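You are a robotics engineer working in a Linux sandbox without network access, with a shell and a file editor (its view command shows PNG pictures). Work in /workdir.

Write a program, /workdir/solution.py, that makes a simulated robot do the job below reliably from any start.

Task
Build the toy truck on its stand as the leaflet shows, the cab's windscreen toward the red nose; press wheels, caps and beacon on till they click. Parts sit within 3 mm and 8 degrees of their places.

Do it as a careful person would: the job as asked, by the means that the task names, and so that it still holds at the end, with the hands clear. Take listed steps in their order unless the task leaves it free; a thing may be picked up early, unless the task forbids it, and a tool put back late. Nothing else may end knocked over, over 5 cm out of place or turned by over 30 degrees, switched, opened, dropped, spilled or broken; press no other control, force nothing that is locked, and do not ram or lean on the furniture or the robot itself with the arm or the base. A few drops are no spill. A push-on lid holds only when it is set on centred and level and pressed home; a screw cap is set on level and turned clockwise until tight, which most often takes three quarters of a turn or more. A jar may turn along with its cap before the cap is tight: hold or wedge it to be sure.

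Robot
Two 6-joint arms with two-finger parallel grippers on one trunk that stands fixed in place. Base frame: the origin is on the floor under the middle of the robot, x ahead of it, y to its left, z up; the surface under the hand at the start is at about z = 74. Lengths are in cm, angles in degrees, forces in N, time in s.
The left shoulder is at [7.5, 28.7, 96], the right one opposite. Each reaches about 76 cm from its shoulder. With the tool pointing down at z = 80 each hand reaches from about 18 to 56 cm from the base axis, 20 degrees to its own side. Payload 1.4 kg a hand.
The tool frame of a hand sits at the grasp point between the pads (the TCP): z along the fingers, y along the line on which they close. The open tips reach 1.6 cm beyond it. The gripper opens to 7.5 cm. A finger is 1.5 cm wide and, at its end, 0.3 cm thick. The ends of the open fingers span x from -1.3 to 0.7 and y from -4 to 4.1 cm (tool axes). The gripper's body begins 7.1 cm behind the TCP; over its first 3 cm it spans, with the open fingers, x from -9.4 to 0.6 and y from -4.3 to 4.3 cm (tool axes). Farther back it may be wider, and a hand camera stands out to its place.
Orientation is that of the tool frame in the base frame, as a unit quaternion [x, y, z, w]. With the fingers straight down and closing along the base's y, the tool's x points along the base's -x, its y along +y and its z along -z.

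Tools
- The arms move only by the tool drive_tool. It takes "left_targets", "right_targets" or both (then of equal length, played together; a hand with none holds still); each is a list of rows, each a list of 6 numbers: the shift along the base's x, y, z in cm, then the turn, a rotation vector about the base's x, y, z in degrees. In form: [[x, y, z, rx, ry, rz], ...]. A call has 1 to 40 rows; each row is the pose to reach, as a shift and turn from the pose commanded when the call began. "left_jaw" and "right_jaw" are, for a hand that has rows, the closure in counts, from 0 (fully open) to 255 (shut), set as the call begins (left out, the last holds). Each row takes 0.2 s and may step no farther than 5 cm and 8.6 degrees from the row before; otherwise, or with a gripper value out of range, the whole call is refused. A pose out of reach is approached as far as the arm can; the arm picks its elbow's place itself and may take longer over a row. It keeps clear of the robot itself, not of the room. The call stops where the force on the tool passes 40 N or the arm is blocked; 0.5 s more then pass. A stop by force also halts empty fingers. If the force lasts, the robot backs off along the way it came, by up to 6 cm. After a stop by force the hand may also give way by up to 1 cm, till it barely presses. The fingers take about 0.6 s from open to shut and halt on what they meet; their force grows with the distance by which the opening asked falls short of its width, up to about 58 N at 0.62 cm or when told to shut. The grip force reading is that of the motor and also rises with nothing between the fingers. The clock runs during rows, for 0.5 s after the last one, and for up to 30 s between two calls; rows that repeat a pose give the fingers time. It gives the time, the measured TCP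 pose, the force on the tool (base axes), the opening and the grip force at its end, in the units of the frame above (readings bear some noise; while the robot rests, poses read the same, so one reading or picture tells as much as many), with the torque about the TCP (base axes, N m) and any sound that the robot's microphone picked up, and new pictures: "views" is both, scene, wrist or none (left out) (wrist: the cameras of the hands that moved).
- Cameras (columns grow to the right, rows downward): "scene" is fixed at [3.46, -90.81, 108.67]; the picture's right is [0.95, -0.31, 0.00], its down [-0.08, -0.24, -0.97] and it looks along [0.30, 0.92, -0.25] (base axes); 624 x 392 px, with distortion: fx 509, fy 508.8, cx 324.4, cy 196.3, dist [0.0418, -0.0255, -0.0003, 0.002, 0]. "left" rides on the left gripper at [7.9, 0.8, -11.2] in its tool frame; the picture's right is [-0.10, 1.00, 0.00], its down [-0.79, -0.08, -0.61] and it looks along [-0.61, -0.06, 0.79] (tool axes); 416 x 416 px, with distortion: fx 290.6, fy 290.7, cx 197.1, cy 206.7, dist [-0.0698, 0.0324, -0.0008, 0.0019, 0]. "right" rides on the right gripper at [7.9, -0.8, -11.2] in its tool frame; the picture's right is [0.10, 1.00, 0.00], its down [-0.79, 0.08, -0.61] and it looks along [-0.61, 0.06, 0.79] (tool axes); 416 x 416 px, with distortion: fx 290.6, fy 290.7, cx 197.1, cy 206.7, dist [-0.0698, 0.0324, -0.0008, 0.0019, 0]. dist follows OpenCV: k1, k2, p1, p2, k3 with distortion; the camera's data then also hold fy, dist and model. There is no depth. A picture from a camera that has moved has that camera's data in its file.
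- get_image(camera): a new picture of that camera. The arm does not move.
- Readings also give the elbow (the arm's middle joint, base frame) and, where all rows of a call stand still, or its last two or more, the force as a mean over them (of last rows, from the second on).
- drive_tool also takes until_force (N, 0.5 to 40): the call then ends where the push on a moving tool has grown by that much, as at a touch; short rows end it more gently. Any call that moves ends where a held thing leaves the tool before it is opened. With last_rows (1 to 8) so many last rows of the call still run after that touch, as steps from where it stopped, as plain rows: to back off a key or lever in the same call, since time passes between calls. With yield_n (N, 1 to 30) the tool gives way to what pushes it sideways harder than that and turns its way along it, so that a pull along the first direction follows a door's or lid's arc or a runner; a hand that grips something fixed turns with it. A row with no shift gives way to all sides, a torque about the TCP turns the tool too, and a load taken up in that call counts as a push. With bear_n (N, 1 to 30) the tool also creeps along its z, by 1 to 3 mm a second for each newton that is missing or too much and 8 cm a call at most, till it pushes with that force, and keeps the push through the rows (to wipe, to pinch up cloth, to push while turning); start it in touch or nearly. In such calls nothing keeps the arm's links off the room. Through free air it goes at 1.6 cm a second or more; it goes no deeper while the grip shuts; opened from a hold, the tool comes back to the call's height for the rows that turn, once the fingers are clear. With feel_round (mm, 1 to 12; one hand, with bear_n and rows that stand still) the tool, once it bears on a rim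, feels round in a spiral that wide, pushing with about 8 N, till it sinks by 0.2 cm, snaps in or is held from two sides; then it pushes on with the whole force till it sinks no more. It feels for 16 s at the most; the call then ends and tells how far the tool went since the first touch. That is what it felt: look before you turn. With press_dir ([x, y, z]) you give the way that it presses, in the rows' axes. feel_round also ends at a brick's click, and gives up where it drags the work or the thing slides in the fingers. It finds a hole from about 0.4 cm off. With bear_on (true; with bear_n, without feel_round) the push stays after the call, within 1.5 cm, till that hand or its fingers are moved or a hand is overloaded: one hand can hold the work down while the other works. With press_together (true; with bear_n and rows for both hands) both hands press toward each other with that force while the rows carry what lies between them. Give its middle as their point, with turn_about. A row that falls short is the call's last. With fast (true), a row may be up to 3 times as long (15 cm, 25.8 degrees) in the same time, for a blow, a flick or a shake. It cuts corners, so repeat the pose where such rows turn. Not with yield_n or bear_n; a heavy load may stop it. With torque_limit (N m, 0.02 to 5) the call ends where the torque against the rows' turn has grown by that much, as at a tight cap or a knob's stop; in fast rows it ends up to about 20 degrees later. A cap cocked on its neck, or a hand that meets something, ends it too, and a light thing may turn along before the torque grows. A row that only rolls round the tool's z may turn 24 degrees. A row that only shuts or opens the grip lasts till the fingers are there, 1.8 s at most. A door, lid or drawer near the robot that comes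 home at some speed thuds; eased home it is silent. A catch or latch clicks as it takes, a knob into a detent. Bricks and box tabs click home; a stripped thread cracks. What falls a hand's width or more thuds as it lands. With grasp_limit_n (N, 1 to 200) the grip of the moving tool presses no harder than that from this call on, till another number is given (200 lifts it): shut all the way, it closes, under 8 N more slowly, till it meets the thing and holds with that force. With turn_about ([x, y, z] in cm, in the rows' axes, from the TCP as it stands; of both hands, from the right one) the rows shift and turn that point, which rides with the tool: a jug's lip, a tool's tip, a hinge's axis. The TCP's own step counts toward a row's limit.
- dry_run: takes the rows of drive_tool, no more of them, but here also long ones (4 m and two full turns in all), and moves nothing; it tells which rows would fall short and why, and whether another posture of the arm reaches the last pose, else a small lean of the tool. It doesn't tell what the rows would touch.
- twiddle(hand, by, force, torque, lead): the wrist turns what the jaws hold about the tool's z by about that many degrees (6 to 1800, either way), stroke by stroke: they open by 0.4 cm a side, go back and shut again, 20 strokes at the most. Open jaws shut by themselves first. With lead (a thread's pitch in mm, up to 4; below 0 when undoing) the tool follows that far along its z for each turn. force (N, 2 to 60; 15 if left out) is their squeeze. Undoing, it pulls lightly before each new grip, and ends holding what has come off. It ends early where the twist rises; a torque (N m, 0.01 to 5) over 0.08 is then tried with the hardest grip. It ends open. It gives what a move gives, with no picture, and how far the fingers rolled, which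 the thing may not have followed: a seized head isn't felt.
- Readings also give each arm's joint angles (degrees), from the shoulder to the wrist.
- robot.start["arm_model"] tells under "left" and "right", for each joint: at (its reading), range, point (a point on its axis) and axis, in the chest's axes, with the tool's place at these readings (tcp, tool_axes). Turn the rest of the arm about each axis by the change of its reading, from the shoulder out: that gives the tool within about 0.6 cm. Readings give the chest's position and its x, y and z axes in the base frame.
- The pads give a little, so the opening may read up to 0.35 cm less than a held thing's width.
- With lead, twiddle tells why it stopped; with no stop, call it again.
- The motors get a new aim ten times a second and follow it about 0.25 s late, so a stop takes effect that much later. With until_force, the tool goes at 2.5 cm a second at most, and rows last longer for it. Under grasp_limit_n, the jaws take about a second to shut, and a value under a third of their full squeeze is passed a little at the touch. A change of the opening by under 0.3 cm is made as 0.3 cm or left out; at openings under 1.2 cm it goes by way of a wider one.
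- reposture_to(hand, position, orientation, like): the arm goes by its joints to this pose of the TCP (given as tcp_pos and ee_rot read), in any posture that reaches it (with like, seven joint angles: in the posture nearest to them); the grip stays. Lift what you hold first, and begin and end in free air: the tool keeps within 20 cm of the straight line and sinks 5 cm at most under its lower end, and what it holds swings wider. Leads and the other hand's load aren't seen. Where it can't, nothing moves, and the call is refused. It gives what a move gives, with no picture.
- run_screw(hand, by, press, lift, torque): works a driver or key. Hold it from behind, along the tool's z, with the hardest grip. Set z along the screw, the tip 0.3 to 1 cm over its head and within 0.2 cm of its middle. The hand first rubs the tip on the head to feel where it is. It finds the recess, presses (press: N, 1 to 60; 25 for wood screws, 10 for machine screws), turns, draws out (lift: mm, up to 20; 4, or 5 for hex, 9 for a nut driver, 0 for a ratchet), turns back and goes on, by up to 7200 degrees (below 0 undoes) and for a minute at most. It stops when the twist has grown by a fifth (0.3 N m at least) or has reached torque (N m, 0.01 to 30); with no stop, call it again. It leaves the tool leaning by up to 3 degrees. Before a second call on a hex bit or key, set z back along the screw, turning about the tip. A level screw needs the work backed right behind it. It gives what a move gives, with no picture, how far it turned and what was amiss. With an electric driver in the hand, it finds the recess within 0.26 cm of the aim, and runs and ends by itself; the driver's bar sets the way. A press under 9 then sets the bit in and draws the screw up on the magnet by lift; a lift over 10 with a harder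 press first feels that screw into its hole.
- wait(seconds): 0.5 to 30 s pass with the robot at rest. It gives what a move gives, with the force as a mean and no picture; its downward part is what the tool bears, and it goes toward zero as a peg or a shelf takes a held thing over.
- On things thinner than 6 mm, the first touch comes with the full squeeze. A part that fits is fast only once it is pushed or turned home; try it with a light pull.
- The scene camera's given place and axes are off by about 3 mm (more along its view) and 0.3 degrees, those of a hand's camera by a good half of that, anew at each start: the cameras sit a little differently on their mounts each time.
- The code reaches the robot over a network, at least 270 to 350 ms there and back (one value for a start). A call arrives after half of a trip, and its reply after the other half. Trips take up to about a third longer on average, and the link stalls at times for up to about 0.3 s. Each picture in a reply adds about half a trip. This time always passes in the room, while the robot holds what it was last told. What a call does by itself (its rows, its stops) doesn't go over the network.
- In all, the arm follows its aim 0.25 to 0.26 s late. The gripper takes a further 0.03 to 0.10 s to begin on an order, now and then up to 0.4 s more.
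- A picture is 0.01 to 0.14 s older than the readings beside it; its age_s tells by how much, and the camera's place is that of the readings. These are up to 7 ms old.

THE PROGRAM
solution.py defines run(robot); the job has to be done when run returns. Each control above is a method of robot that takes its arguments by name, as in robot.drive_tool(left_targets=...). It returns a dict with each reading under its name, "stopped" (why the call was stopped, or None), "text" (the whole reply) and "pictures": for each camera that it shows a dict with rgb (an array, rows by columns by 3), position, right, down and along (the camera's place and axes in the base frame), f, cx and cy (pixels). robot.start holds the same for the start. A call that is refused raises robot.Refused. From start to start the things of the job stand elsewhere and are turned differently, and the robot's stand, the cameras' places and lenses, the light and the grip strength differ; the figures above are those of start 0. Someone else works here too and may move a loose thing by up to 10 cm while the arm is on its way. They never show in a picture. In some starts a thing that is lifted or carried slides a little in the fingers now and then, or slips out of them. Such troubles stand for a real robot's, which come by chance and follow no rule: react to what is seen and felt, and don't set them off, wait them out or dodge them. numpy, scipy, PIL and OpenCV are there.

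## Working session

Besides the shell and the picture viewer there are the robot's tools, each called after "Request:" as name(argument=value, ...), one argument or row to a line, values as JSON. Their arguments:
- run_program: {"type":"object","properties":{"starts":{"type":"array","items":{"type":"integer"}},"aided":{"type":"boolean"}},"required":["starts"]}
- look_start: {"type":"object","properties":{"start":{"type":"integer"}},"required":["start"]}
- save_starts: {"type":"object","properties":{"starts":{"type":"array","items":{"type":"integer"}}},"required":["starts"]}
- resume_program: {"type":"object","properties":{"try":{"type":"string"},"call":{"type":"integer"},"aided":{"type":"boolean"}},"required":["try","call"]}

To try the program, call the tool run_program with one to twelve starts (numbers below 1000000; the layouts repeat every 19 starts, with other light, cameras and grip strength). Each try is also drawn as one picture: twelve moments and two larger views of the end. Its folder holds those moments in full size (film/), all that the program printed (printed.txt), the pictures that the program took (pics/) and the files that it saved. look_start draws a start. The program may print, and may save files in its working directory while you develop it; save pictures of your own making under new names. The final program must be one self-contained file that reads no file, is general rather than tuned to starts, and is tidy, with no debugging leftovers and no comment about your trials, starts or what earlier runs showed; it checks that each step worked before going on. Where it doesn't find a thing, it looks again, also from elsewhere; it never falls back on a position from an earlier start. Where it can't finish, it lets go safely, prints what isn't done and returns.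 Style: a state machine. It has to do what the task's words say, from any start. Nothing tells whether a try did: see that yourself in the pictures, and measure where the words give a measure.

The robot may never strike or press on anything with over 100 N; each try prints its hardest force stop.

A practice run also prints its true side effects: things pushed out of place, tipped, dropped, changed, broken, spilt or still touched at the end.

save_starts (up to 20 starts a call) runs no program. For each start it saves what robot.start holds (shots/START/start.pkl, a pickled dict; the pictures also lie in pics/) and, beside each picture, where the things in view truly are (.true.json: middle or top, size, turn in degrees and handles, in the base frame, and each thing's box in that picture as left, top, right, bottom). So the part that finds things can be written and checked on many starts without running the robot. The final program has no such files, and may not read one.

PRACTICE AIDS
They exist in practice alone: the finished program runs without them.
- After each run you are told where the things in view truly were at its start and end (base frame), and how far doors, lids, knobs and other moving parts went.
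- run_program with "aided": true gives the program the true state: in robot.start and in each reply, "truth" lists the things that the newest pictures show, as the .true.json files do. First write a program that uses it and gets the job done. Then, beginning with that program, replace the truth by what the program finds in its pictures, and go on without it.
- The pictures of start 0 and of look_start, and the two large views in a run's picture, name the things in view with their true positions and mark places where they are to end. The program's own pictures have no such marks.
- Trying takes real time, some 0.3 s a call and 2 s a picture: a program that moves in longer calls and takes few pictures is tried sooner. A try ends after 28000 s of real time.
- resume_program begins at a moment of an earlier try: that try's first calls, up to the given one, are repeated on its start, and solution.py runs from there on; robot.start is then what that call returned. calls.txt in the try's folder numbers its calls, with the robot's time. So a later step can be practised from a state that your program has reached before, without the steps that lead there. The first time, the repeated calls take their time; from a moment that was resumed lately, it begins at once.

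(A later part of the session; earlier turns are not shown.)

```bash
cd /workdir && cat src/g_scene.py
```

```text
# ---------------------------------------------------------------- what lies where

DECK_LEVEL = 76.5
ON_STAND = pose((0, 0, CHASSIS_LEVEL - MAT_LEVEL))
MAT_CELLS = np.array([(x, y, 0) for x in np.arange(-33, 33.1) for y in np.arange(-18.5, 9.6)])
ON_RESTS = pose((0, -14, DECK_LEVEL - MAT_LEVEL))
ACROSS_LEAFLET_ENDS = np.array([[(side * along, up, 0) for along in (21.5, 22.7, 24, 26)]
                                for side in (1, -1) for up in np.linspace(0.3, 3, 6)]) @ turn(EX, 60 * DEG).T


def camera_pose(picture):
    left, _, right = np.linalg.svd(np.array([picture['right'], picture['down'], picture['along']], float).T)
    return pose(picture['position'], left @ right)


def read_pose(reading, hand):
    return pose(reading[hand + '_tcp_pos'], Rotation.from_quat(reading[hand + '_ee_rot']).as_matrix())


class Thing:
    """One part in the room. It is sure once close pictures agree on it, and fitted once it is on the truck."""

    def __init__(self, kind):
        self.kind, self.shape = kind, kind.shape
        self.sightings = self.misses = self.troubles = self.carries = 0
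        self.quality = 0.0
        self.sure = self.fitted = self.ends_known = self.doubted = False

    def __repr__(self):
        return self.kind.name

    @property
    def way_known(self):
        """Whether it is known which way round the part lies, as far as that matters."""
        return self.ends_known or self.kind not in HALF_TURNS


class Scene:
    """Follows the arms and all things through the pictures of the hand cameras.

    The truck is followed by its lead: the chassis, and later the deck that hides it.
    """

    GOOD = 0.4

    def __init__(self, start):
        self.belief = Belief()
        self.things, self.lenses, self.mounts, self.openings = [], {}, {}, {}
        self.hints, self.cover, self.calibrated = [], np.full(len(MAT_CELLS), 0.6), set()
        self.chassis = self.lead = self.stand = self.mat = self.leaflet = None
        self.read(start)
        for hand in SIDES:
            picture = start['pictures'][hand]
            self.lenses[hand] = Lens(picture)
            self.mounts[hand] = inverse(read_pose(start, hand)) @ camera_pose(picture)
            self.belief.put((hand, 'camera'), self.mounts[hand],
                            spread([0.15, 0.15, 0.25], 0.2, self.mounts[hand][:3, :3]), hand)

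    def read(self, reading):
        for hand, side in SIDES.items():
            self.belief.read_joints(hand, arm_joints(side, read_pose(reading, hand)))
            self.openings[hand] = reading[hand + '_grip_width']

    def frame(self, key):
        return self.belief.frame(key)

    def holder(self, thing):
        """The hand that holds this thing, or the one that it is fitted to; else None."""
        parent = self.belief.parents[thing]
        return parent if parent is None or parent in SIDES else self.holder(parent)

    def of_kind(self, kind):
        return [thing for thing in self.things if thing.kind is kind]

    def add(self, kind, frame, covariance, parent=None):
        thing = Thing(kind)
        self.things.append(thing)
        self.belief.put(thing, frame, covariance, parent)
        return thing

    def hint(self, kind, point, merit):
        """Notes a place where a part of this kind may be."""
        near = [hint for hint in self.hints if hint[0] is kind and np.linalg.norm(point - hint[1]) < 2.5]
        if all(merit > hint[2] for hint in near):
            self.hints = [hint for hint in self.hints if not any(hint is other for other in near)] + [(kind, point, merit)]

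    def take_hint(self, kinds, reach):
        """The likeliest place for a part of one of these kinds, up to this far off the mat, or None."""
        known = [(thing.shape, inverse(self.frame(thing))) for thing in self.things if thing.sightings > 1 and not thing.fitted]
        hints = [hint for hint in self.hints if hint[0] in kinds and self.off_mat(hint[1]) < reach
                 and all(shape.distance(apply(back, [hint[1]]))[0] > 0.5 for shape, back in known)]
        best = max(hints, key=lambda hint: hint[2] - 0.03 * max(self.off_mat(hint[1]), 0), default=None)
        self.hints = [hint for hint in self.hints if hint is not best]
        return best

    def forget(self, thing):
        self.hint(thing.kind, np.r_[self.frame(thing)[:2, 3], MAT_LEVEL + 1], 1.0 + thing.sure)
        self.remove(thing)

    def remove(self, thing):
        for other in self.things:
            if self.belief.parents[other] is thing:
                self.belief.hand_over(other, None)
        self.things.remove(thing)
        self.belief.drop(thing)

    def blockers(self, hand, without=None, move=np.eye(4)):
        """What may stand between this hand's camera and a thing; move shifts the truck, its stand and the mat."""
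        result = [(PLATFORM, np.eye(4))] + [(thing.shape, move @ self.frame(thing) if thing.fitted else self.frame(thing))
                                            for thing in self.things if thing is not without]
        for other, side in SIDES.items():
            opening = round(self.openings[other], 1)
            if other != hand:
                result.append((hand_shape(side, opening), self.frame(other)))
            elif without != hand:
                result.append((finger_shape(opening), self.frame(hand)))
        return result

    def observe(self, hand, picture):
        """Takes in a picture: corrects the camera's pose and the poses of the things in it."""
        tool = camera_pose(picture) @ inverse(self.mounts[hand])
        self.belief.read_joints(hand, arm_joints(SIDES[hand], tool))
        view = View(self.lenses[hand], picture, self.frame((hand, 'camera')))
        view.hand, view.fits = hand, {}
        view.anchored = bool(self.mat) and self.anchor(view)
        for thing in sorted(self.things, key=lambda thing: (not thing.sure, thing is not self.lead, -thing.shape.radius)):
            if not (thing is self.mat and view.anchored or thing in (self.mat, self.stand) and hand not in self.calibrated):
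                self.track(view, thing)
                if not view.anchored and thing in view.fits and view.fits[thing].taken:
                    view.anchored = self.anchor(view)
        for thing in [thing for thing in self.things if not thing.fitted and not self.holder(thing)]:
            if thing.misses > (2.5 if thing.sure else min(thing.sightings, 2) - 0.1):
                self.forget(thing)
        if view.anchored:
            self.note_cover(view)
        return view

    def note_cover(self, view):
        """Keeps track of where the mat was last seen bare."""
        points = apply(self.frame(self.mat), MAT_CELLS)
        index = np.flatnonzero(unit(view.camera[:3, 3] - points)[:, 2] > 0.45)
        index = index[view.sees(points[index], self.blockers(view.hand, self.mat))]
        if len(index):
            self.cover[index] += 0.5 * ((sample(view.bare, view.project(points[index])[None])[0] < 0.3) - self.cover[index])

    def anchor(self, view):
        """Places the camera by the mat's grid, unless one line might be taken for the next. Tells whether it did."""
        guess, camera, eye = self.frame(self.mat), (view.hand, 'camera'), view.camera[:3, 3]
        others = self.blockers(view.hand, self.mat)
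        lines = Lines(view, GRID, guess, 0, others)
        if len(lines.points) < 8:
            return False
        middle = apply(guess, lines.points.mean(axis=0))
        slide = (np.eye(3) - np.outer(middle - eye, EZ) / (middle - eye)[2]) @ carry(middle - guess[:3, 3])[:3]
        doubt, lever = self.belief.doubt(self.mat, camera), carry(guess[:3, 3] - eye)
        leeway = 1.45 - 2.5 * np.sqrt(np.linalg.eigvalsh(slide @ doubt @ slide.T).max())
        fits = [Fit(GRID, guess, doubt + lever @ spread(0.1, 0.5) @ lever.T, [view], others, (3, 1.5, 0.8, 0.5), guess @ pose(shift))
                for shift in (np.zeros(3), lines.nearest_shift(guess)) if np.abs(shift).max() < leeway]
        fit = max(fits, key=lambda fit: fit.support, default=None)
        if not fit or fit.support < 4 or Lines(view, GRID, fit.frame, 0, others).contrast() < 2:
            return False
        step, quality = self.grid_step(view, fit.frame)
        if quality < 0.45 and view.hand not in self.calibrated:
            return False
        self.calibrated.add(view.hand)
        if step.any():
            self.belief.loosen_arm(view.hand, 2.0)
            fit = Fit(GRID, guess, doubt + spread(2, 0.5), [view], others, (0.8, 0.5), fit.frame @ pose(step))
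        change, floor = twist_between(guess, fit.frame), lever @ spread(0.012, 0.04) @ lever.T
        if change @ np.linalg.solve(doubt + fit.covariance + floor, change) > 40:
            self.belief.loosen_arm(view.hand)
        self.accept(view, self.mat, fit, floor)
        return True

    def grid_step(self, view, grid):
        """By how many squares the truck shows a fit of the grid to be off, and how well the truck then fits."""
        def quality(step):
            move = grid @ pose(step) @ inverse(self.frame(self.mat))
            others = self.blockers(view.hand, self.lead, move)
            fit = Fit(self.lead.shape, move @ self.frame(self.lead), spread(0.08, 1), [view], others, (1.5, 0.9))
            return fit.quality if fit.expected > 60 else 0

        step, best = np.zeros(3), quality(np.zeros(3))
        if 0 < best < 0.42:
            rated = [(quality(np.array(other)), np.array(other)) for other in product((-2, 0, 2), (-2, 0, 2), (0,)) if any(other)]
            rival, other = max(rated, key=lambda item: item[0])
            if rival > max(0.45, best + 0.12):
                step, best = other, rival
        return step, best

    def track(self, view, thing):
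        guess = self.frame(thing)
        steepness = unit(view.camera[:3, 3] - guess[:3, 3])[2]
        if not self.in_sight(view, guess, thing.shape) or thing.kind is DECK and thing.fitted and steepness < 0.25:
            return
        if thing not in (self.stand, self.mat):
            self.belief.loosen(thing, spread(0.005, 0.05))
        others = self.blockers(view.hand, thing)
        doubt = self.belief.doubt(thing, (view.hand, 'camera'))
        fit = self.search(view, thing.shape, guess, doubt, others)
        for shift, angle, poor in ((0.25, 1.5, 0.45), (1.0, 3, 0.3)) if thing is self.lead and steepness > 0.35 else ():
            if fit.expected > 60 and (fit.surprise > 20 or fit.quality < poor):
                wider = self.search(view, thing.shape, guess, doubt + spread(shift, angle), others)
                if wider.quality > max(self.GOOD, fit.quality + 0.08 * (fit.surprise < 20)) - 0.01:
                    fit = wider
                    self.jostle(4 * shift if view.anchored else 1)
                    if not view.anchored:
                        self.belief.loosen_arm(view.hand, 0.4 * shift)
        view.fits[thing] = fit
        fit.taken = max(fit.quality, fit.match - 0.2) > self.GOOD and fit.support > 6 and fit.surprise < 40
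        if fit.taken:
            self.accept(view, thing, fit)
        elif fit.expected > 14 and thing.kind in LOOSE_KINDS:
            patch = Patch(view, thing.kind, view.project(apply(guess, thing.kind.anchor)), others)
            thing.misses += 1 if patch.filling(guess) < 0.55 else 0.3

    def jostle(self, share=1.0):
        """Allows for the chassis to have moved within the play of its stand."""
        self.belief.loosen(self.chassis, share ** 2 * spread([0.06, 0.06, 0.01], [0.3, 0.1, 1.2]))

    @staticmethod
    def in_sight(view, frame, shape):
        middle = apply(frame, shape.middle)
        depth = (middle - view.camera[:3, 3]) @ view.camera[:3, 2]
        if shape.radius > 20:
            return True
        if not 3 < depth < 30 + 8 * shape.radius:
            return False
        pixel, reach = view.project(middle), view.lens.f * shape.radius / depth
        return (pixel > -reach).all() and (pixel < np.array(view.lens.size) + reach).all()

    @staticmethod
    def search(view, shape, guess, doubt, others):
        """Fits a shape, searching as widely as the doubt about it asks."""
        distance = np.linalg.norm(apply(guess, shape.middle) - view.camera[:3, 3])
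        across = view.camera[:3, :2]
        blur = np.sqrt(np.trace(across.T @ doubt[:3, :3] @ across) / 2) * view.lens.f / distance
        doubt = doubt + spread(0.01, 0.05)
        starts = [guess]
        if blur > 1.5:
            edges = Edges(view, shape, guess, 0, others)
            if len(edges.points):
                shifts = edges.best_shifts(min(3 * blur + 2, 60), 3 if blur > 5 else 1)
                eye = view.camera[:3, 3]
                middle = edges.pixels.mean(axis=0)
                starts = [about(eye, swing(view.rays(middle), view.rays(middle + shift))) @ guess for shift in shifts]
        widths = (6, 4, 2.5, 1.5, 0.9) if blur > 5 else (3, 1.5, 0.9)
        fits = [Fit(shape, guess, doubt, [view], others, widths, start) for start in starts]
        return max(fits, key=lambda fit: fit.support)

    def accept(self, view, key, fit, floor=None):
        """Puts a fit into the filter, trusting it no further than a floor, or than shapes and lenses allow."""
        if floor is None:
            offset = fit.frame[:3, 3] - view.camera[:3, 3]
            distance = np.linalg.norm(offset)
            depth = 0.04 if key in SIDES else 5.0 if self.holder(key) else 0.006 * distance ** 2 / key.shape.radius
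            floor = spread([0.0008 * distance, 0.0008 * distance, max(depth, 0.003 * distance)], 0.15, swing(EZ, unit(offset)))
            floor += spread(0.15, 0.3) * (key is self.mat or key is self.leaflet)
        damping = np.linalg.inv(np.eye(6) + fit.information @ floor)
        self.belief.absorb(key, (view.hand, 'camera'), view.camera, fit.frame, damping @ fit.information,
                           damping @ fit.pull, alone=key is self.leaflet or fit.quality < 0.5 and view.hand in self.calibrated)
        view.camera = self.frame((view.hand, 'camera'))
        if key not in SIDES:
            key.sightings, key.misses, key.quality = key.sightings + 1, 0, fit.quality

    def check_fingers(self, view):
        """Learns how the camera sits on its hand from where it shows the fingertips."""
        shape = finger_shape(round(self.openings[view.hand], 2))
        doubt = self.belief.doubt(view.hand, (view.hand, 'camera'))
        fit = Fit(shape, self.frame(view.hand), doubt, [view], widths=(6, 3, 1.5, 0.9))
        if fit.quality > 0.5:
            self.accept(view, view.hand, fit)
        return fit

    def blobs(self, view, colour, others):
        """Middle and area of each patch of a colour that no known thing accounts for."""
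        mask = (view.share(colour) > 0.5).astype(np.uint8) * view.lens.inside
        for shape, frame in others:
            silhouette(view, shape, frame, mask, 0, rim=5)
        mask = cv2.morphologyEx(mask, cv2.MORPH_CLOSE, np.ones((3, 3), np.uint8))
        mask = cv2.morphologyEx(mask, cv2.MORPH_OPEN, np.ones((3, 3), np.uint8))
< truncated lines 283-328 >
...(DECK, guess, own), fit)

    def find_leaflet(self, view):
        """Looks for the leaflet behind the mat; till it is found, a wide one is assumed."""
        def ends_there(frame):
            points = apply(frame, ACROSS_LEAFLET_ENDS)
            seen = view.sees(points.reshape(-1, 3), others).reshape(points.shape[:2])
            paper, rows = sample(view.share('bright'), view.project(points)), seen[:, :3].all(axis=1)
            return rows.sum() > 2 and paper[rows, 0].mean() > 0.6 and paper[:, 1:][seen[:, 1:]].mean() < 0.3

        wider_fingers = finger_shape(round(self.openings[view.hand] + 1, 1)), self.frame(view.hand)
        others, mat = self.blockers(view.hand) + [wider_fingers], self.frame(self.mat)
        doubt = spread([2, 2, 0.2], [1, 1, 4], mat[:3, :3])
        fits = [Fit(LEAFLET.shape, mat @ flat_pose(x, y, TABLE_LEVEL - MAT_LEVEL, 0), doubt, [view], others,
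                    (12, 8, 4, 2, 1)) for x in np.arange(-10, 11, 2) for y in (13.5, 16)]
        fits = [fit for fit in fits if fit.quality > 0.65 and fit.support > 25 and fit.surprise < 12
                and np.linalg.eigvalsh(fit.covariance[:2, :2]).max() < 0.6 ** 2 and ends_there(fit.frame)]
        if fits:
            best = max(fits, key=lambda fit: fit.support)
            self.leaflet = self.add(LEAFLET, best.frame, spread([0.7, 0.7, 0.2], [1.5, 1.5, 1.5]))
            self.leaflet.fitted = True

    def off_mat(self, points):
        """How far points lie outside the mat's outline; negative within it."""
        local = apply(inverse(self.frame(self.mat)), points)[..., :2]
        return np.maximum(np.array(MAT_BOX[::2]) - local, local - np.array(MAT_BOX[1::2])).max(axis=-1)

    def resting_guesses(self, view, kind, pixel):
        """The poses in which a part could rest so that its colour shows at this pixel."""
        edge = self.off_mat(view.on_level(pixel, MAT_LEVEL + 0.5))
        levels = [level for level, fits in ((MAT_LEVEL, edge < 1), (TABLE_LEVEL, edge > -1)) if fits]
        for level in [DECK_LEVEL - 0.4] if kind is DECK else levels:
            for rest, height, yaws in kind.rests:
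                for yaw in yaws:
                    rotation = turn(EZ, yaw) @ rest
                    anchor = rotation @ kind.anchor + (0.8 * height * EZ if kind.colour == 'bright' else 0)
                    yield pose(view.on_level(pixel, level + height + anchor[2]) - anchor, rotation)

    def identify(self, view, kind, pixel, others, loose=False, tries=5):
        """Fits of a part to the patch of its colour at this pixel, the likeliest first; a loose one may lean."""
        point, patch = view.on_level(pixel, MAT_LEVEL + 1), Patch(view, kind, pixel, others)
        guesses = sorted(self.resting_guesses(view, kind, pixel),
                         key=lambda guess: -patch.overlap(guess) - (kind in SLEEVES and guess[2, 2] > 0.99))
        at_edge = abs(self.off_mat(point)) < kind.shape.radius + 0.5
        lever = carry(point - self.frame(self.mat)[:3, 3])
        doubt = lever @ self.belief.doubt(self.mat, (view.hand, 'camera')) @ lever.T
        fits = []
        for guess, tilt in product(guesses[:tries], (15,) if loose else (1.5, 15) if at_edge else (1.5,)):
            if patch.overlap(guess) > 0.3:
                own = spread([1, 1, 0.5 if loose or at_edge else 0.05], [tilt, tilt, 15])
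                fit = Fit(kind.shape, guess, own + doubt, [view], others, (5, 3, 1.5, 0.9))
                fit.guess, fit.own = guess, own
                fit.merit = patch.rate(fit) - 0.01 * fit.surprise - 0.005 * tilt * (1 + (kind in SLEEVES))
                fits.append(fit)
        return sorted(fits, key=lambda fit: -fit.merit)

    def intrudes(self, shape, frame, things):
        """Those of the things that a shape at this pose would be well inside of."""
        points = apply(frame, shape.cloud)
        return [thing for thing in things if thing is not self.mat and np.mean(
            thing.shape.distance(apply(inverse(self.frame(thing)), points)) < (-0.4 if thing.fitted else 0)) > 0.1]

    def discover(self, view, kinds, reach, keen=False):
        """Adds the parts of these kinds that the view shows within reach of the mat; if keen, in odd poses too."""
        if DECK in kinds and not self.of_kind(DECK):
            self.find_deck(view)
        for kind in kinds:
            others = self.blockers(view.hand)
            masks = [item for item in others if item[0] is not MAT.shape]
            for pixel, area in self.blobs(view, kind.colour, masks):
                point = view.on_level(pixel, MAT_LEVEL + 1)
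                distance = np.linalg.norm(point - view.camera[:3, 3])
                size = area * (distance / view.lens.f) ** 2
                if distance > 42 or self.off_mat(point) > reach or not kind.sizes[0] < size < kind.sizes[1]:
                    continue
                fits = self.identify(view, kind, pixel, others)[:1]
                if keen:
                    fits += self.identify(view, kind, pixel, others, loose=True)[:1]
                fit = next((fit for fit in fits if self.convincing(view, kind, fit, others)
                            and not self.intrudes(kind.shape, fit.frame, self.things)), None)
                if fit:
                    thing = self.add(kind, fit.guess, fit.own)
                    self.adopt(view, thing, fit)
                    for other in [other for other in self.things if not other.sure and other.shape.radius < kind.shape.radius]:
                        if self.intrudes(other.shape, self.frame(other), [thing]):
                            self.forget(other)
                    others = self.blockers(view.hand)
                elif fits and fits[0].merit > 0.8 and not keen:
                    self.hint(kind, fits[0].frame[:3, 3], fits[0].merit)

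    @staticmethod
    def convincing(view, kind, fit, others):
        shown = view.sees(apply(fit.frame, kind.shape.cloud), [item for item in others if item[0] is not MAT.shape]).mean()
        edges = max(fit.quality, fit.match - 0.25) + 2 * fit.bonus if kind in SLEEVES else fit.quality
        return (edges > (0.35 if kind in (CAP, BEACON) else 0.5) and fit.overlap > 0.6 and fit.support > 6 and fit.surprise < 25
                and shown > (0.6 if kind is DECK or fit.merit > 1.45 and fit.support > 20 else 0.8))

    def adopt(self, view, thing, fit):
        """Begins a thing's estimate anew from a fit."""
        self.belief.put(thing, fit.guess, fit.own)
        thing.sure = thing.ends_known = False
        fit.taken, view.fits[thing] = True, fit
        self.accept(view, thing, fit)

    def review(self, view, thing):
        """Weighs the tracked pose of a loose part against fresh fits. Tells whether it stood."""
        kind, tracked = thing.kind, view.fits.get(thing)
        others, pixel = self.blockers(view.hand, thing), view.project(apply(self.frame(thing), kind.anchor))
        fits = self.identify(view, kind, pixel, others) + self.identify(view, kind, pixel, others, loose=True, tries=2)
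        fresh = max(fits, key=lambda fit: fit.merit, default=None)
        if tracked and tracked.taken and (not fresh or thing.kind.apart(fresh.frame, tracked.frame) < 0.35
                                          or Patch(view, kind, pixel, others).rate(tracked) > fresh.merit - 0.07):
            return True
        if fresh and self.convincing(view, kind, fresh, others):
            self.adopt(view, thing, fresh)
        return False

    def relocate(self, view, thing, doubt, earlier=None):
        """Seeks a thing that may have moved by about this much (base axes), and moves it if it is clearly elsewhere.

        A held thing has moved only if the new pose suits this view far better than it suits an earlier one.
        """
        guess, others, tracked = self.frame(thing), self.blockers(view.hand, thing), view.fits.get(thing)
        twists = np.random.default_rng(0).multivariate_normal(np.zeros(6), doubt, 16) * (np.arange(16) > 0)[:, None]
        wide = doubt + self.belief.doubt(thing, (view.hand, 'camera'))
        fits = [Fit(thing.shape, guess, wide, [view], others, (6, 3, 1.5, 0.9), twisted(guess, twist)) for twist in twists]
        fit = max(fits, key=lambda fit: fit.support * (fit.match + fit.quality) * np.exp(-0.01 * fit.surprise))
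        before = tracked.quality + tracked.match if tracked and tracked.surprise < 12 else 0.7
        fit.taken = fit.quality + fit.match > max(before + 0.22, 1.1) and fit.support > 6 and fit.surprise < 25
        if fit.taken and earlier:
            earlier.camera = view.camera
            trials = [Fit(thing.shape, frame, spread(0.01, 0.1), [shown], others, (1.2,))
                      for shown in (view, earlier) for frame in (fit.frame, guess)]
            fit.taken = np.dot([1, -1, -1, 1], [trial.quality + trial.match for trial in trials]) > 0.5
        if fit.taken:
            axes = np.kron(np.eye(2), self.frame(self.belief.parents[thing])[:3, :3])
            self.belief.loosen(thing, axes.T @ doubt @ axes)
            self.accept(view, thing, fit)
            view.fits[thing] = fit
        return fit.taken

    def settle(self, thing):
        """A part that is nearly in one of its resting poses is in that pose."""
        frame, kind = self.frame(thing), thing.kind
        if kind is DECK:
            return
        for rest, height, _ in kind.rests:
            up = unit(frame[2, :3] * ([1, 1, 0] if abs(rest[2, 2]) < 0.5 else EZ) + 1e-9) if kind.spun else rest[2]
            level = height + (MAT_LEVEL if self.off_mat(frame[:3, 3]) < 0 else TABLE_LEVEL)
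            settled = pose((*frame[:2, 3], level), swing(frame[:3, :3] @ up, EZ) @ frame[:3, :3])
            change, sureness = twist_between(frame, settled), np.diag([0, 0, 0.03 ** -2, (0.7 * DEG) ** -2, (0.7 * DEG) ** -2, 0])
            if change @ np.linalg.solve(self.belief.doubt(thing, None) + spread(0.06, 7 / kind.shape.radius), change) < 12:
                self.belief.absorb(thing, None, np.eye(4), settled, sureness, np.zeros(6), alone=True)
                return

    def filling(self, view, thing, frame):
        """How much of a part at this pose shows its colours; None if too little of it would be in sight."""
        points = apply(frame, thing.shape.cloud[::3])
        shown = view.sees(points, self.blockers(view.hand, thing))
        if shown.mean() < 0.25 or np.linalg.norm(frame[:3, 3] - view.camera[:3, 3]) > 26:
            return None
        pixels = view.project(points[shown])[None]
        return np.max([sample(view.share(colour), pixels)[0] for colour in thing.kind.colours], axis=0).mean()

    def shows_post(self, view, top, without):
        """Whether the view shows the bare end of a post at this point; None if it cannot tell."""
        points = top - np.array([0.15, 0.3, 0.45])[:, None] * EZ
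        others = [item for item in self.blockers(view.hand, without) if item[0] is not CHASSIS.shape]
        if not view.sees(points, others).all() or np.linalg.norm(top - view.camera[:3, 3]) > 26:
            return None
        shifts = np.array(list(product((-2, 0, 2), repeat=2)))
        return bool(sample(view.share('wood'), view.project(points) + shifts[:, None]).mean(axis=1).max() > 0.6)

    def hole_reversed(self, view, thing):
        """Whether the view shows a round part's hole at the other end than believed; None if it cannot tell."""
        frame = self.frame(thing)
        facing = unit(view.camera[:3, 3] - frame[:3, 3]) @ frame[:3, 2]
        middles = np.r_[[(0, 0)], circle(0.1, count=6), circle(0.2, count=10)]
        spots = middles[:, None] + np.r_[circle(0.08, count=10), circle(0.42, count=10)]
        points = apply(frame, np.dstack([spots, np.full(spots.shape[:2], np.sign(facing) * thing.shape.half[2])]))
        if abs(facing) < 0.4 or not view.sees(points[0], self.blockers(view.hand, thing)).all():
            return None
        light = sample(view.smooth, view.project(points)).max(axis=2)
        darkest = (light[:, :10].mean(axis=1) / (np.percentile(light[:, 10:], 25, axis=1) + 1e-6)).min()
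        if darkest < (0.6 if self.holder(thing) else 0.88):
            return bool(facing > 0)
        closed = not self.holder(thing) and darkest > (0.93 if abs(facing) > 0.55 else 0.97)
        return bool(facing < 0) if closed else None

    def windows_reversed(self, view, thing):
        """Whether the view shows the cab's windows toward the other end than believed; None if it cannot tell."""
        others, votes = self.blockers(view.hand, thing), 0
        for sense, frame in ((1, self.frame(thing)), (-1, self.frame(thing) @ HALF_TURNS[CAB])):
            points, normals = apply(frame, WINDOWS[:, :3]), WINDOWS[:, 3:] @ frame[:3, :3].T
            shown = ((unit(view.camera[:3, 3] - points) * normals).sum(axis=1) > 0.2) & view.sees(points, others)
            votes += sense * (2 * sample(view.share('orange'), view.project(points)[None])[0] - 1) @ shown
        return bool(votes > 0) if abs(votes) > 2 else None

    def axle_reversed(self, view, thing):
        """Whether the view shows a motor's axle on the other face than believed; from the side, its outline has told."""
        frame = self.frame(thing)
        facing = unit(view.camera[:3, 3] - apply(frame, (AXLE_X, 0, 0))) @ frame[:3, 2]
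        points = apply(frame, [(along, 0, 0.95 * np.sign(facing)) for along in (AXLE_X, 0.9, 0.4)])
        if abs(facing) < 0.33:
            return False
        hub, *face = sample(view.share('yellow'), view.project(points)[None])[0]
        if min(face) < 0.5 or 0.3 < hub < 0.7 or not view.sees(points, self.blockers(view.hand, thing)).all():
            return None
        return bool((hub > 0.5) == (facing > 0))

    def check_ends(self, view, thing):
        """Turns a part's estimate round if the view shows it the other way round. Tells whether it did."""
        if thing.kind not in HALF_TURNS:
            return False
        wrong = {CAB: self.windows_reversed, MOTOR: self.axle_reversed}.get(thing.kind, self.hole_reversed)(view, thing)
        thing.ends_known = thing.ends_known or wrong is not None
        if wrong:
            self.belief.values[thing] = self.belief.values[thing] @ HALF_TURNS[thing.kind]
        return bool(wrong)

    def grasp(self, hand, thing, axis):
        """The fingers have shut on a part: that centres it and turns this axis of it across them."""
        self.belief.hand_over(thing, hand)
        held = self.belief.values[thing]
        axis = unit(held[1, :3] * [1, 1, 0]) if thing.kind.spun and abs(axis[2]) < 0.5 else axis
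        held = pose(held[:3, 3] * [1, 0, 1], swing(held[:3, :3] @ axis, EY) @ held[:3, :3])
        self.belief.values[thing] = held
        self.belief.loosen(thing, spread([0.06, 1, 0.03], [20, 1.5, 20]))
        self.belief.absorb(thing, hand, np.eye(4), held, np.diag([0, 0.02 ** -2, 0, (0.5 * DEG) ** -2, 0, (0.5 * DEG) ** -2]),
                           np.zeros(6), alone=True)
```

```bash
cd /workdir && cat src/j_plan.py; cat nn.sh; cat e2.py; cat t83.py
```

```text
# ---------------------------------------------------------------- choosing grasps

class Grasps:
    """The ways to take one kind of part, as poses of the tool in the part's frame.

    A pinch is the axis that the fingers close on, the part's width along it, the middle and half size
    of the face or line that the fingers can touch, the spots on it to aim at, and a cost.
    """

    def __init__(self, kind, pinches):
        self.shape, self.fitting = kind.shape, {}
        rows = []
        for axis, width, middle, half, aims, cost in pinches:
            grid = np.stack(np.meshgrid(*(np.linspace(-h, h, 1 + int(12 * h)) for h in half)), axis=-1).reshape(-1, 3)
            for sense, angle in product((1,) if kind.spun and not axis[2] else (1, -1), np.arange(0, 360, 5) * DEG):
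                rotation = axes_from(sense * axis, turn(axis, angle) @ np.roll(axis, 1))
                for aim, bite in product(aims, (-0.2, 0.1, 0.35, 0.65, 1.0, 1.5)):
                    offset = np.array([-0.04 - 0.15 * bite, 0, 1.6 - bite]) - aim @ rotation
                    x, _, z = (grid @ rotation + offset).T
                    held = (x < 0.43) & (z < 1.45) & (x > -0.45 - 0.76 * (1.6 - z))
                    cover = np.hypot(np.ptp(x[held]), np.ptp(z[held])) if held.any() else 0
                    if cover > 0.4 and (bite > 0.3 or not kind.spun or abs(rotation[2, 2]) > 0.5):
                        rows.append((pose(middle - rotation @ offset, rotation), width,
                                     cost + 0.8 * ramp(cover, 1.3, 0.4) + 0.3 * ramp(bite, 1.0, -0.2)))
        self.frames, self.widths, self.costs = (np.array(column) for column in zip(*rows))

    def fits(self, index, side):
        """Whether the hand itself keeps clear of the part in this grasp."""
        if (index, side) not in self.fitting:
            points = apply(inverse(self.frames[index]), self.shape.cloud)
            hand = hand_shape(side, round(self.widths[index] + 0.4, 1))
            self.fitting[index, side] = hand.distance(points).min() > 0.1
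        return self.fitting[index, side]


def sleeve_pinches(width, length, aims):
    """A sleeve is best taken by its side at these spots; where room is short, near an end or by both ends."""
    line, ends = (0, 0, length / 2), [sense * (length / 2 - short) * EZ for sense in (1, -1) for short in (0.35, 0.05)]
    return [(EY, width, MIDDLE, line, aims, 0), (EY, width, MIDDLE, line, ends, 0.8),
            (EZ, length, MIDDLE, (0.35 * width, 0.35 * width, 0), [MIDDLE], 0.8)]


MIDDLE = np.zeros(3)
SIGHT = unit([-7.9, 0, 11.2])
PINCHES = {
    MOTOR: [(EX, 6.3, MIDDLE, (0, 0.9, 0.7), [MIDDLE], 0), (EZ, 1.86, 0.5 * EX, (0.9, 1.1, 0), [MIDDLE], 0),
            (EY, 2.2, 0.9 * EX, (1.4, 0, 0.9), [MIDDLE], 0)],
    WHEEL: [(EY, 4.2, MIDDLE, (0, 0, 0.6), [MIDDLE, 0.35 * EZ], 0)],
    SPACER: sleeve_pinches(1.3, 2.3, [0.45 * EZ, -0.45 * EZ]),
    CAP: sleeve_pinches(1.3, 1.4, [MIDDLE]),
    BEACON: sleeve_pinches(1.6, 1.5, [MIDDLE]),
    DECK: [(EY, 5.6, np.array([along, 0, -0.2]), (2, 0, 0.2), [MIDDLE], 0.15 * abs(along)) for along in (0, -4, 4)],
    BATTERY: [(EX, 4.6, MIDDLE, (0, 1.3, 0.8), [0.2 * EZ], 0), (EY, 2.6, MIDDLE, (2, 0, 0.8), [0.2 * EZ], 0)],
    CAB: [(EX, 4.0, MIDDLE, (0, 2, 1.8), [0.3 * EZ], 0), (EY, 4.6, MIDDLE, (1.8, 0, 1.8), [0.3 * EZ], 0)],
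}


@lru_cache(maxsize=None)
def grasps_of(kind):
    return Grasps(kind, PINCHES[kind])


@lru_cache(maxsize=200)
def hand_points(side, opening):
    """A few points at the hand's extremes, and more that cover it."""
    shape = hand_shape(side, opening)
    cloud = shape.cloud[shape.cloud[:, 2] > -14]
    cells = np.round(cloud / np.where(cloud[:, 2:] > -1.5, 0.45, 1.6))
    leans = np.array([[np.sin(angle), across, np.cos(angle)] for angle in (-1.1, -0.3, 0.3, 1.1) for across in (-0.2, 0.2)])
    extremes = shape.corners[np.unique((shape.corners @ leans.T).argmax(axis=0))]
    return extremes, cloud[np.unique(cells, axis=0, return_index=True)[1]]


def lookalikes(kind, frame, spins=24):
    """The poses in which a part takes up the same room; the first has a round part's y axis level."""
    if not kind.spun:
        return [frame @ pose(rotation=turn(EZ, angle * DEG)) for angle in range(0, 360, kind.period)]
    level = np.arctan2(frame[2, 1], frame[2, 0])
    flips = [np.eye(3), turn(EY, np.pi)] if kind.period == 180 else [np.eye(3)]
    return [frame @ pose(rotation=turn(EZ, level + 2 * np.pi * k / spins) @ flip) for flip in flips for k in range(spins)]


class Stand:
    """What each grasp costs one hand at each of some places of a part.

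    A place has poses that are alike, and offsets along which the hand comes and goes. The costs
    are first guessed from the relief and put right, when one is wanted, by an exact check. The fingers
    open by gape more than the part is wide, and may come nearer to other things than usual by brush.
    """

    def __init__(self, room, relief, kind, places, gape, usable, brush):
        self.room, self.grasps, self.gape, self.brush = room, grasps_of(kind), gape, brush
        self.offsets = [offsets for _, offsets in places]
        self.frames = np.array([frame for frames, _ in places for frame in frames])
        self.bounds = np.cumsum([0] + [len(frames) for frames, _ in places])
        self.costs = np.full((len(self.frames), len(self.grasps.frames)), np.inf, np.float32)
        self.checked = set()
        downward = self.frames[:, 2, :3] @ self.grasps.frames[:, :3, 2].T < -0.45
        for width in np.unique(self.grasps.widths):
            rows, columns = np.nonzero(downward & (self.grasps.widths == width) & usable)
            tools = self.frames[rows] @ self.grasps.frames[columns]
            extremes, cover = hand_points(room.side, self.opening(width))
            keep = self.clearance(relief, tools, extremes) > 0.1 - 6 * brush
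            rows, columns, tools = rows[keep], columns[keep], tools[keep]
            free = joint_room(room.scene.belief.joints_for(room.hand, tools))
            keep = free > 3 * DEG
            rows, columns, tools, free = rows[keep], columns[keep], tools[keep], free[keep]
            gaps = self.clearance(relief, tools, cover)
            self.costs[rows, columns] = (np.where(gaps > 0.1 - 6 * brush, 1.2 * ramp(gaps, 0.55, 0.1), np.inf)
                                         + ramp(free, 16 * DEG, 3 * DEG)
                                         + 1.5 * (1 + tools[:, 2, 2]) + 2 * np.abs(tools[:, 2, 1]) + self.grasps.costs[columns] / 2)
        self.best = np.minimum.reduceat(self.costs, self.bounds[:-1], axis=0)

    @staticmethod
    def clearance(relief, tools, points):
        return relief.above(points @ tools[:, :3, :3].transpose(0, 2, 1) + tools[:, None, :3, 3]).min(axis=1, initial=9)

    def opening(self, width):
        return round(min(width + self.gape, OPEN), 1)

    def row(self, place, grasp):
        return self.bounds[place] + self.costs[self.bounds[place]:self.bounds[place + 1], grasp].argmin()

    def frame(self, place, grasp):
        return self.frames[self.row(place, grasp)]

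    def confirm(self, place, grasp):
        """Checks the best pose for this place and grasp, and tells whether its cost stands."""
        row = self.row(place, grasp)
        if (row, grasp) in self.checked:
            return True
        self.checked.add((row, grasp))
        if not self.grasps.fits(grasp, self.room.side):
            self.costs[:, grasp] = self.best[:, grasp] = np.inf
            return False
        tool, gap, belief = self.frames[row] @ self.grasps.frames[grasp], np.inf, self.room.scene.belief
        slanted = [up * upward(tool) for up in (1.5, 3.5) if abs(tool[2, 1]) > 0.1]
        for offset in self.offsets[place] + slanted:
            solve = belief.joints_near if offset[2] > 2.4 else belief.joints_for
            joints = solve(self.room.hand, shifted(tool, offset))
            if joint_room(joints) < 2 * DEG or not self.room.arm_fits(joints):
                gap = -1
            if gap > -self.brush:
                opening = self.opening(self.grasps.widths[grasp])
                gap = min(gap, self.room.hand_gap(belief.tool_at(self.room.hand, joints), opening))
        extra = 0.6 * ramp(gap, 0.3, 0.05) + 3 * ramp(gap, 0.05, -0.1) if gap > 0.05 - self.brush else np.inf
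        self.costs[row, grasp] += extra
        self.best[place, grasp] = self.costs[self.bounds[place]:self.bounds[place + 1], grasp].min()
        return extra < 0.15


class Move:
    """One carry of a part by one hand: to a seat, or else to a rest on the mat."""

    def __init__(self, start, end, place, grasp, cost):
        self.hand, self.cost, self.place = start.room.hand, cost, place
        self.source, self.target = start.frame(0, grasp), end.frame(place, grasp)
        self.grasp, self.width = start.grasps.frames[grasp], start.grasps.widths[grasp]
        self.opening, self.seat, self.lean = start.opening(self.width), None, 0.0


class Planner:
    """Finds how to bring a part to one of its seats, by way of a rest on the mat if need be."""

    LIFT = [np.zeros(3), 1.5 * EZ, 3.5 * EZ]
    REGRASP = 1.5

    def __init__(self, scene, thing, seats, failures=0):
        self.scene, self.thing, self.kind = scene, thing, thing.kind
        self.rooms = [Room(scene, hand, [thing], alone=True) for hand in SIDES]
        self.relief = Relief(self.rooms[0])
        self.ends = [(seat, lean) for seat in seats for lean in seat.leans]
        self.goals = self.stands([(lookalikes(self.kind, seat.pose(seat.short, lean)), seat.way_in())
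                                  for seat, lean in self.ends], 0.5)
        chance = np.random.default_rng(failures)
        for goal in self.goals:
            rises = goal.frames[:, 2, :3] @ (goal.grasps.frames[:, :3, :3] @ -SIGHT).T
            goal.costs += 7 * ramp(np.arcsin(rises.clip(-1, 1)), 42 * DEG, 12 * DEG)
            goal.costs += np.repeat([abs(lean) / (5 * DEG) for _, lean in self.ends], np.diff(goal.bounds))[:, None]
            goal.costs += min(0.3 * failures, 1.5) * chance.random((len(goal.costs), 1), np.float32)
            goal.costs += min(0.3 * failures, 1.5) * chance.random(goal.costs.shape[1], np.float32)
            goal.best = np.minimum.reduceat(goal.costs, goal.bounds[:-1], axis=0)

    def stands(self, places, gape, usable=True, brush=0.0):
        return [Stand(room, self.relief, self.kind, places, gape, usable, brush) for room in self.rooms]

    def spots(self):
        """Free places on the mat, well apart from one another."""
        mat = self.scene.frame(self.scene.mat)
        x, y = np.meshgrid(np.arange(MAT_BOX[0] + 4, MAT_BOX[1] - 3.9, 1.5), np.arange(MAT_BOX[2] + 4, MAT_BOX[3] - 3.9, 1.5))
        points = apply(mat, np.c_[x.ravel(), y.ravel(), np.zeros(x.size)])
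        taken = self.rooms[0].cloud[(self.rooms[0].cloud[:, 2] > MAT_LEVEL + 0.3) & (self.rooms[0].cloud[:, 2] < MAT_LEVEL + 12)]
        covered = np.r_[taken, apply(mat, MAT_CELLS[self.scene.cover > 0.45])]
        free = np.minimum(*(cKDTree(some[:, :2]).query(points[:, :2])[0] + more for some, more in ((taken, 0), (covered, 0.7))))
        free[self.relief.above(points) < -0.3] = 0
        spots = []
        while len(spots) < 8 and free.max() > self.kind.shape.radius + 1:
            spots.append(points[free.argmax()])
            free[np.linalg.norm(points - spots[-1], axis=1) < 7] = 0
        return spots

    def rests(self):
        """Poses in which the part may be let go on the mat, each with the pose that it settles in."""
        result = []
        for spot in self.spots():
            for rest, height, yaws in self.kind.rests[:3]:
                leans = (0, -15, 15) if self.kind is MOTOR and abs(rest[2, 2]) < 0.5 else (0,)
                for yaw in yaws:
                    spins = 2 if len(yaws) > 1 else 24
                    settled = lookalikes(self.kind, pose(spot + height * EZ, turn(EZ, yaw) @ rest), spins)
                    for lean in leans:
                        rotation = turn(EZ, yaw) @ rest @ turn(EX, lean * DEG)
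                        clear = 0.08 - (self.kind.shape.corners @ rotation[2]).min()
                        result.append((lookalikes(self.kind, pose(spot + clear * EZ, rotation), spins), settled, abs(lean) / 50))
        return result

    @staticmethod
    def cheapest(starts, ends, onward=0.0, limit=400):
        """The best move from a start to an end that is clear of everything, or None."""
        for _ in range(limit):
            totals = np.array([start.best + end.best + np.reshape(onward, (-1, 1)) for start, end in zip(starts, ends)])
            arm, place, grasp = np.unravel_index(totals.argmin(), totals.shape)
            if not np.isfinite(totals[arm, place, grasp]):
                return None
            if starts[arm].confirm(0, grasp) and ends[arm].confirm(place, grasp):
                return Move(starts[arm], ends[arm], place, grasp, totals[arm, place, grasp])
        return None

    def plan(self):
        """The next move for the part; if no way to a seat shows, any move to a free place on the mat; else None."""
        here = [(lookalikes(self.kind, self.scene.frame(self.thing)), self.LIFT)]
        for gape, depth, brush in ((1.2, 1, 0), (0.6, 1, 0), (0.8, 2, 0), (0.5, 1, 0.15), (0.5, 2, 0.15)):
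            starts = self.stands(here, gape, brush=brush)
            direct = self.cheapest(starts, self.goals) if self.thing.way_known else None
            if direct:
                direct.seat, direct.lean = self.ends[direct.place]
            moves = [direct] if direct and direct.cost < 3 else [direct, self.by_rests(starts, depth)]
            if any(moves):
                return min(filter(None, moves), key=lambda move: move.cost)
        rests = self.rests()
        return self.cheapest(starts, self.stands([(frames, self.LIFT) for frames, _, _ in rests], 0.8)) if rests else None

    def by_rests(self, starts, depth):
        """The first move of the best way to a seat over this many rests, or None."""
        rests = self.rests()
        takes = np.isfinite([start.best[0] for start in starts]).any(axis=0)
        gives = np.isfinite([goal.best.min(axis=0) for goal in self.goals]).any(axis=0)
        if not rests or not takes.any() or not gives.any():
            return None
        downs = self.stands([(frames, self.LIFT) for frames, _, _ in rests], 0.8, takes | (depth > 1))
        ups = self.stands([(frames, self.LIFT) for _, frames, _ in rests], 1.2, gives | (depth > 1))
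        here = self.scene.frame(self.thing)[:3, 3]
        toll = self.REGRASP + np.array([cost + 0.01 * np.linalg.norm(frames[0][:3, 3] - here) for frames, _, cost in rests])
        for _ in range(300):
            ends, onward, stages = self.goals, np.zeros(len(self.ends)), []
            for _ in range(depth):
                totals = np.array([up.best + (end.best + onward[:, None]).min(axis=0) for up, end in zip(ups, ends)])
                stages.append((ends, onward, totals))
                ends, onward = downs, toll + totals.min(axis=(0, 2))
            move = self.cheapest(starts, downs, onward)
            if move is None or self.goes_on(move.place, ups, stages):
                return move
        return None

    @staticmethod
    def goes_on(place, ups, stages):
        """Checks the best moves that would follow from a rest."""
        for ends, onward, totals in reversed(stages):
            arm, grasp = np.unravel_index(totals[:, place].argmin(), totals[:, place].shape)
            source, place = place, (ends[arm].best[:, grasp] + onward).argmin()
            if not (ends[arm].confirm(place, grasp) and ups[arm].confirm(source, grasp)):
                return False
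        return True


class Seat:
    """The place of a part on the thing in another seat. The part goes in along -z of its base.

    These are distances from home: it meets the mouth at stroke, is pushed toward each of the stages, where it has to
    get within a limit, and rests at short when it is let go.
    """

    WAYS = {CHASSIS: (0, {}, 0), MOTOR: (0.6, {0.12: 0.4, -0.08: 0.22}, 0), WHEEL: (0.92, {0.35: 0.63, -0.15: 0.34}, 0.2),
            SPACER: (3.5, {3.0: 3.28, 2.55: 2.98}, 2.7), DECK: (1.2, {0.6: 0.88, 0.15: 0.43}, 0.15),
            CAP: (0.8, {0.25: 0.53, 0.08: 0.48}, 0.2), BATTERY: (0.5, {0.0: 0.28}, 0), CAB: (0.5, {0.0: 0.28}, 0),
            BEACON: (0.8, {0.25: 0.53, 0.08: 0.48}, 0.2)}

    def __init__(self, scene, kind, base, frame):
        self.scene, self.kind, self.base, self.frame = scene, kind, base, frame
        self.stroke, self.stages, self.short = self.WAYS[kind]
        self.push_fit, self.lift = kind in HOLLOW, 2.6 if kind is WHEEL else 1.5
        self.leans = np.array([0, -5, 5, -9, 9, -13, 13] if kind is MOTOR else [0]) * DEG
        self.thing, self.done, self.clicked, self.presses = None, False, False, 0

    @property
    def inward(self):
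        return -self.scene.frame(self.base.thing)[:3, 2]

    def pose(self, short=0.0, lean=0.0):
        """The part's pose this far short of home; a motor may lean in its cradle, on one long edge."""
        frame = self.scene.frame(self.base.thing) @ self.frame
        frame = about(frame[:3, 3] + 0.8 * self.inward, turn(frame[:3, 0], lean)) @ frame
        return shifted(frame, -(short + 0.9 * abs(lean)) * self.inward)

    def way_in(self):
        mouth = -(self.stroke - self.short + 1.0) * self.inward
        return [np.zeros(3), mouth, mouth + self.lift * EZ]

    def left(self, frame):
        """How far a part at this pose is short of home."""
        return (self.pose()[:3, 3] - frame[:3, 3]) @ self.inward

    def holds(self, frame):
        """Whether a part at this pose is in the seat, if not yet pressed home."""
        home = self.pose()
        aside = np.linalg.norm(np.cross(frame[:3, 3] - home[:3, 3], self.inward))
        if self.kind.spun:
            tilt = np.arcsin(min(np.linalg.norm(np.cross(frame[:3, 2], home[:3, 2])), 1))
        else:
            tilt = min(np.linalg.norm(twist_between(alike, home)[3:]) for alike in lookalikes(self.kind, frame))
        loose = self.push_fit and not self.clicked
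        return (aside < (0.4 if loose else 0.27) and self.left(frame) < (0.65 if loose else 0.22)
                and tilt < (15 if loose else 9 if self.kind.spun else 5) * DEG)


def leaflet_steps(scene):
    """The seats on the truck, step by step as the leaflet has them; the wheels on the far side come first."""
    stand = Seat(scene, CHASSIS, None, None)
    stand.thing = scene.chassis
    motors = [Seat(scene, MOTOR, stand, pose((4.15 * sx, 2.65 * sy, 1.1), axes_from(-sx * sy * EZ, sy * EY)))
              for sx, sy in CORNERS]
    wheels = [Seat(scene, WHEEL, motor, pose((AXLE_X, 0, 2.11))) for motor in motors]
    spacers = [Seat(scene, SPACER, stand, pose((POST_X * sx, POST_Y * sy, 1.15))) for sx, sy in CORNERS]
    deck = Seat(scene, DECK, stand, pose((0, 0, 2.7)))
    caps = [Seat(scene, CAP, stand, pose((POST_X * sx, POST_Y * sy, 3.4))) for sx, sy in CORNERS]
    battery = Seat(scene, BATTERY, deck, pose((-3.6, 0, 0.8)))
    cab = Seat(scene, CAB, deck, pose((4.6, 0, 1.8)))
    beacon = Seat(scene, BEACON, cab, pose((0, 0, 2.55)))
    far = [wheel for wheel in wheels if scene.frame(scene.chassis)[0, :3] @ wheel.base.frame[:3, 3] > 0]
    return [motors, far, [wheel for wheel in wheels if wheel not in far], spacers, [deck], caps, [battery], [cab], [beacon]]


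FINGERTIPS = np.array([-0.04, 0, 1.6])


def squeezing_poses(seat):
    """Poses of the tool, with costs, from which its fingers press a wheel and its motor together."""
    motor = seat.scene.frame(seat.base.thing)
    for sense, lean, roll in product((1, -1), np.arange(-60, 61, 5) * DEG, np.arange(-16, 17, 2) * DEG):
        rotation = turn(motor[:3, 0], roll) @ axes_from(sense * motor[:3, 2], -EZ) @ turn(EY, lean)
        tips = apply(motor, (AXLE_X, 0, 1.1)) + (0.3 - 0.4 * abs(lean)) * rotation[:, 2]
        yield pose(tips - rotation @ FINGERTIPS, rotation), abs(lean) + abs(roll) / (5 * DEG)


def pressing_poses(seat):
    """Poses of the tool, with costs, in which its shut fingertips rest on top of a part."""
    top = apply(seat.pose(seat.short), (0, 0, seat.kind.shape.half[2]))
    for yaw, lean, roll in product(np.arange(0, 360, 15) * DEG, np.arange(-40, 41, 10) * DEG, np.arange(-30, 31, 10) * DEG):
        rotation = turn(EZ, yaw) @ turn(EX, roll) @ turn(EY, lean) @ DOWN
        corner = FINGERTIPS - np.array([0.6, 0.27, 0]) * np.clip(8 * rotation[2], -1, 1)
        yield pose(top - rotation @ corner, rotation), 0.5 * np.hypot(lean, roll) + 0.1 * np.hypot(*(rotation @ (WRIST_TO_TCP + 5 * EZ))[:2])


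def best_pose(scene, poses, opening, without, working):
    """The hand and the pose, out of these, that are clear of everything and cost least."""
    tools, costs = (np.array(column) for column in zip(*poses))
    ranked = []
    for hand in SIDES:
        room = Room(scene, hand, without, alone=True)
        free = np.minimum(*(joint_room(scene.belief.joints_for(hand, tools + pose(up * EZ) - np.eye(4))) for up in (0, 2)))
        totals = costs + ramp(free, 16 * DEG, 0) + 0.3 * (hand != working)
        ranked += [(totals[index], room, tools[index]) for index in np.flatnonzero(free > 1.5 * DEG)]
    best = np.inf, None, None
    for total, room, tool in sorted(ranked, key=lambda item: item[0]):
        if total < best[0] and room.arm_fits(scene.belief.joints_for(room.hand, tool)):
            gap = min(room.hand_gap(shifted(tool, up * way), opening) for up in (0, 1.5, 3) for way in (EZ, upward(tool)))
            if gap > 0.03 and total + ramp(gap, 0.4, 0) < best[0]:
                best = total + ramp(gap, 0.4, 0), room.hand, tool
    if not best[1]:
        raise Setback('no room to press the part home')
    return best[1:]
#!/bin/bash
# nn.sh run from to [width]
awk -v a=$2 -v b=$3 '{ if (match($0,/[#@][0-9]+/)) n=substr($0,RSTART+1,RLENGTH-1)+0; if (n>=a && n<=b) print }' runs/$1/notes.txt | grep -vE '^(choose|release|plan|recover|bring|insert|check|pick) @' | grep -vE "${5:-^  #[0-9]+ [lr] }" | sed -E 's/ +/ /g; s/\[ /[/g; s/ \]/]/g' | cut -c1-${4:-170}
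def run(robot): start_job(robot,limit=900)
from ck import *
import sys,glob
for a in sys.argv[1:]:
    run,b=a.split(':'); run=run.replace('_','_start'); b=int(b); txt=open('runs/'+run+'/notes.txt').read()
    a0=max(int(m[1]) for m in re.finditer(r'^insert @(\d+)',txt,re.M) if int(m[1])<b); job,st=ck(run,a0); h=job.hand.name; L=records('runs/'+run+'/log.pkl'); S={s[0]:s for s in records('runs/'+run+'/seen.pkl')}
    kind=job.thing.kind.name; i=job.scene.things.index(job.thing); ib=job.scene.things.index(job.seat.base.thing); print(a,kind,h,'joints',(arm_joints(SIDES[h],read_pose(L[b][2],h))/DEG).round())
    for n in range(a0+1,b+1):
        if n in S and len(S[n][6])==len(job.scene.things):
            B=S[n][6][ib][1]; F=S[n][6][i][1]; loc=(inverse(B)@F)[:3,3]-job.seat.frame[:3,3]; l=re.search(r'^  #%d . (.*)'%n,txt,re.M)[1]
            print('  ',n,len(L[n][1].get(h+'_targets',[])),loc.round(2),'NOGRID' if 'NOGRID' in l else '',' '.join(re.findall(r'(?:cha|dec):\S+',l)))
```

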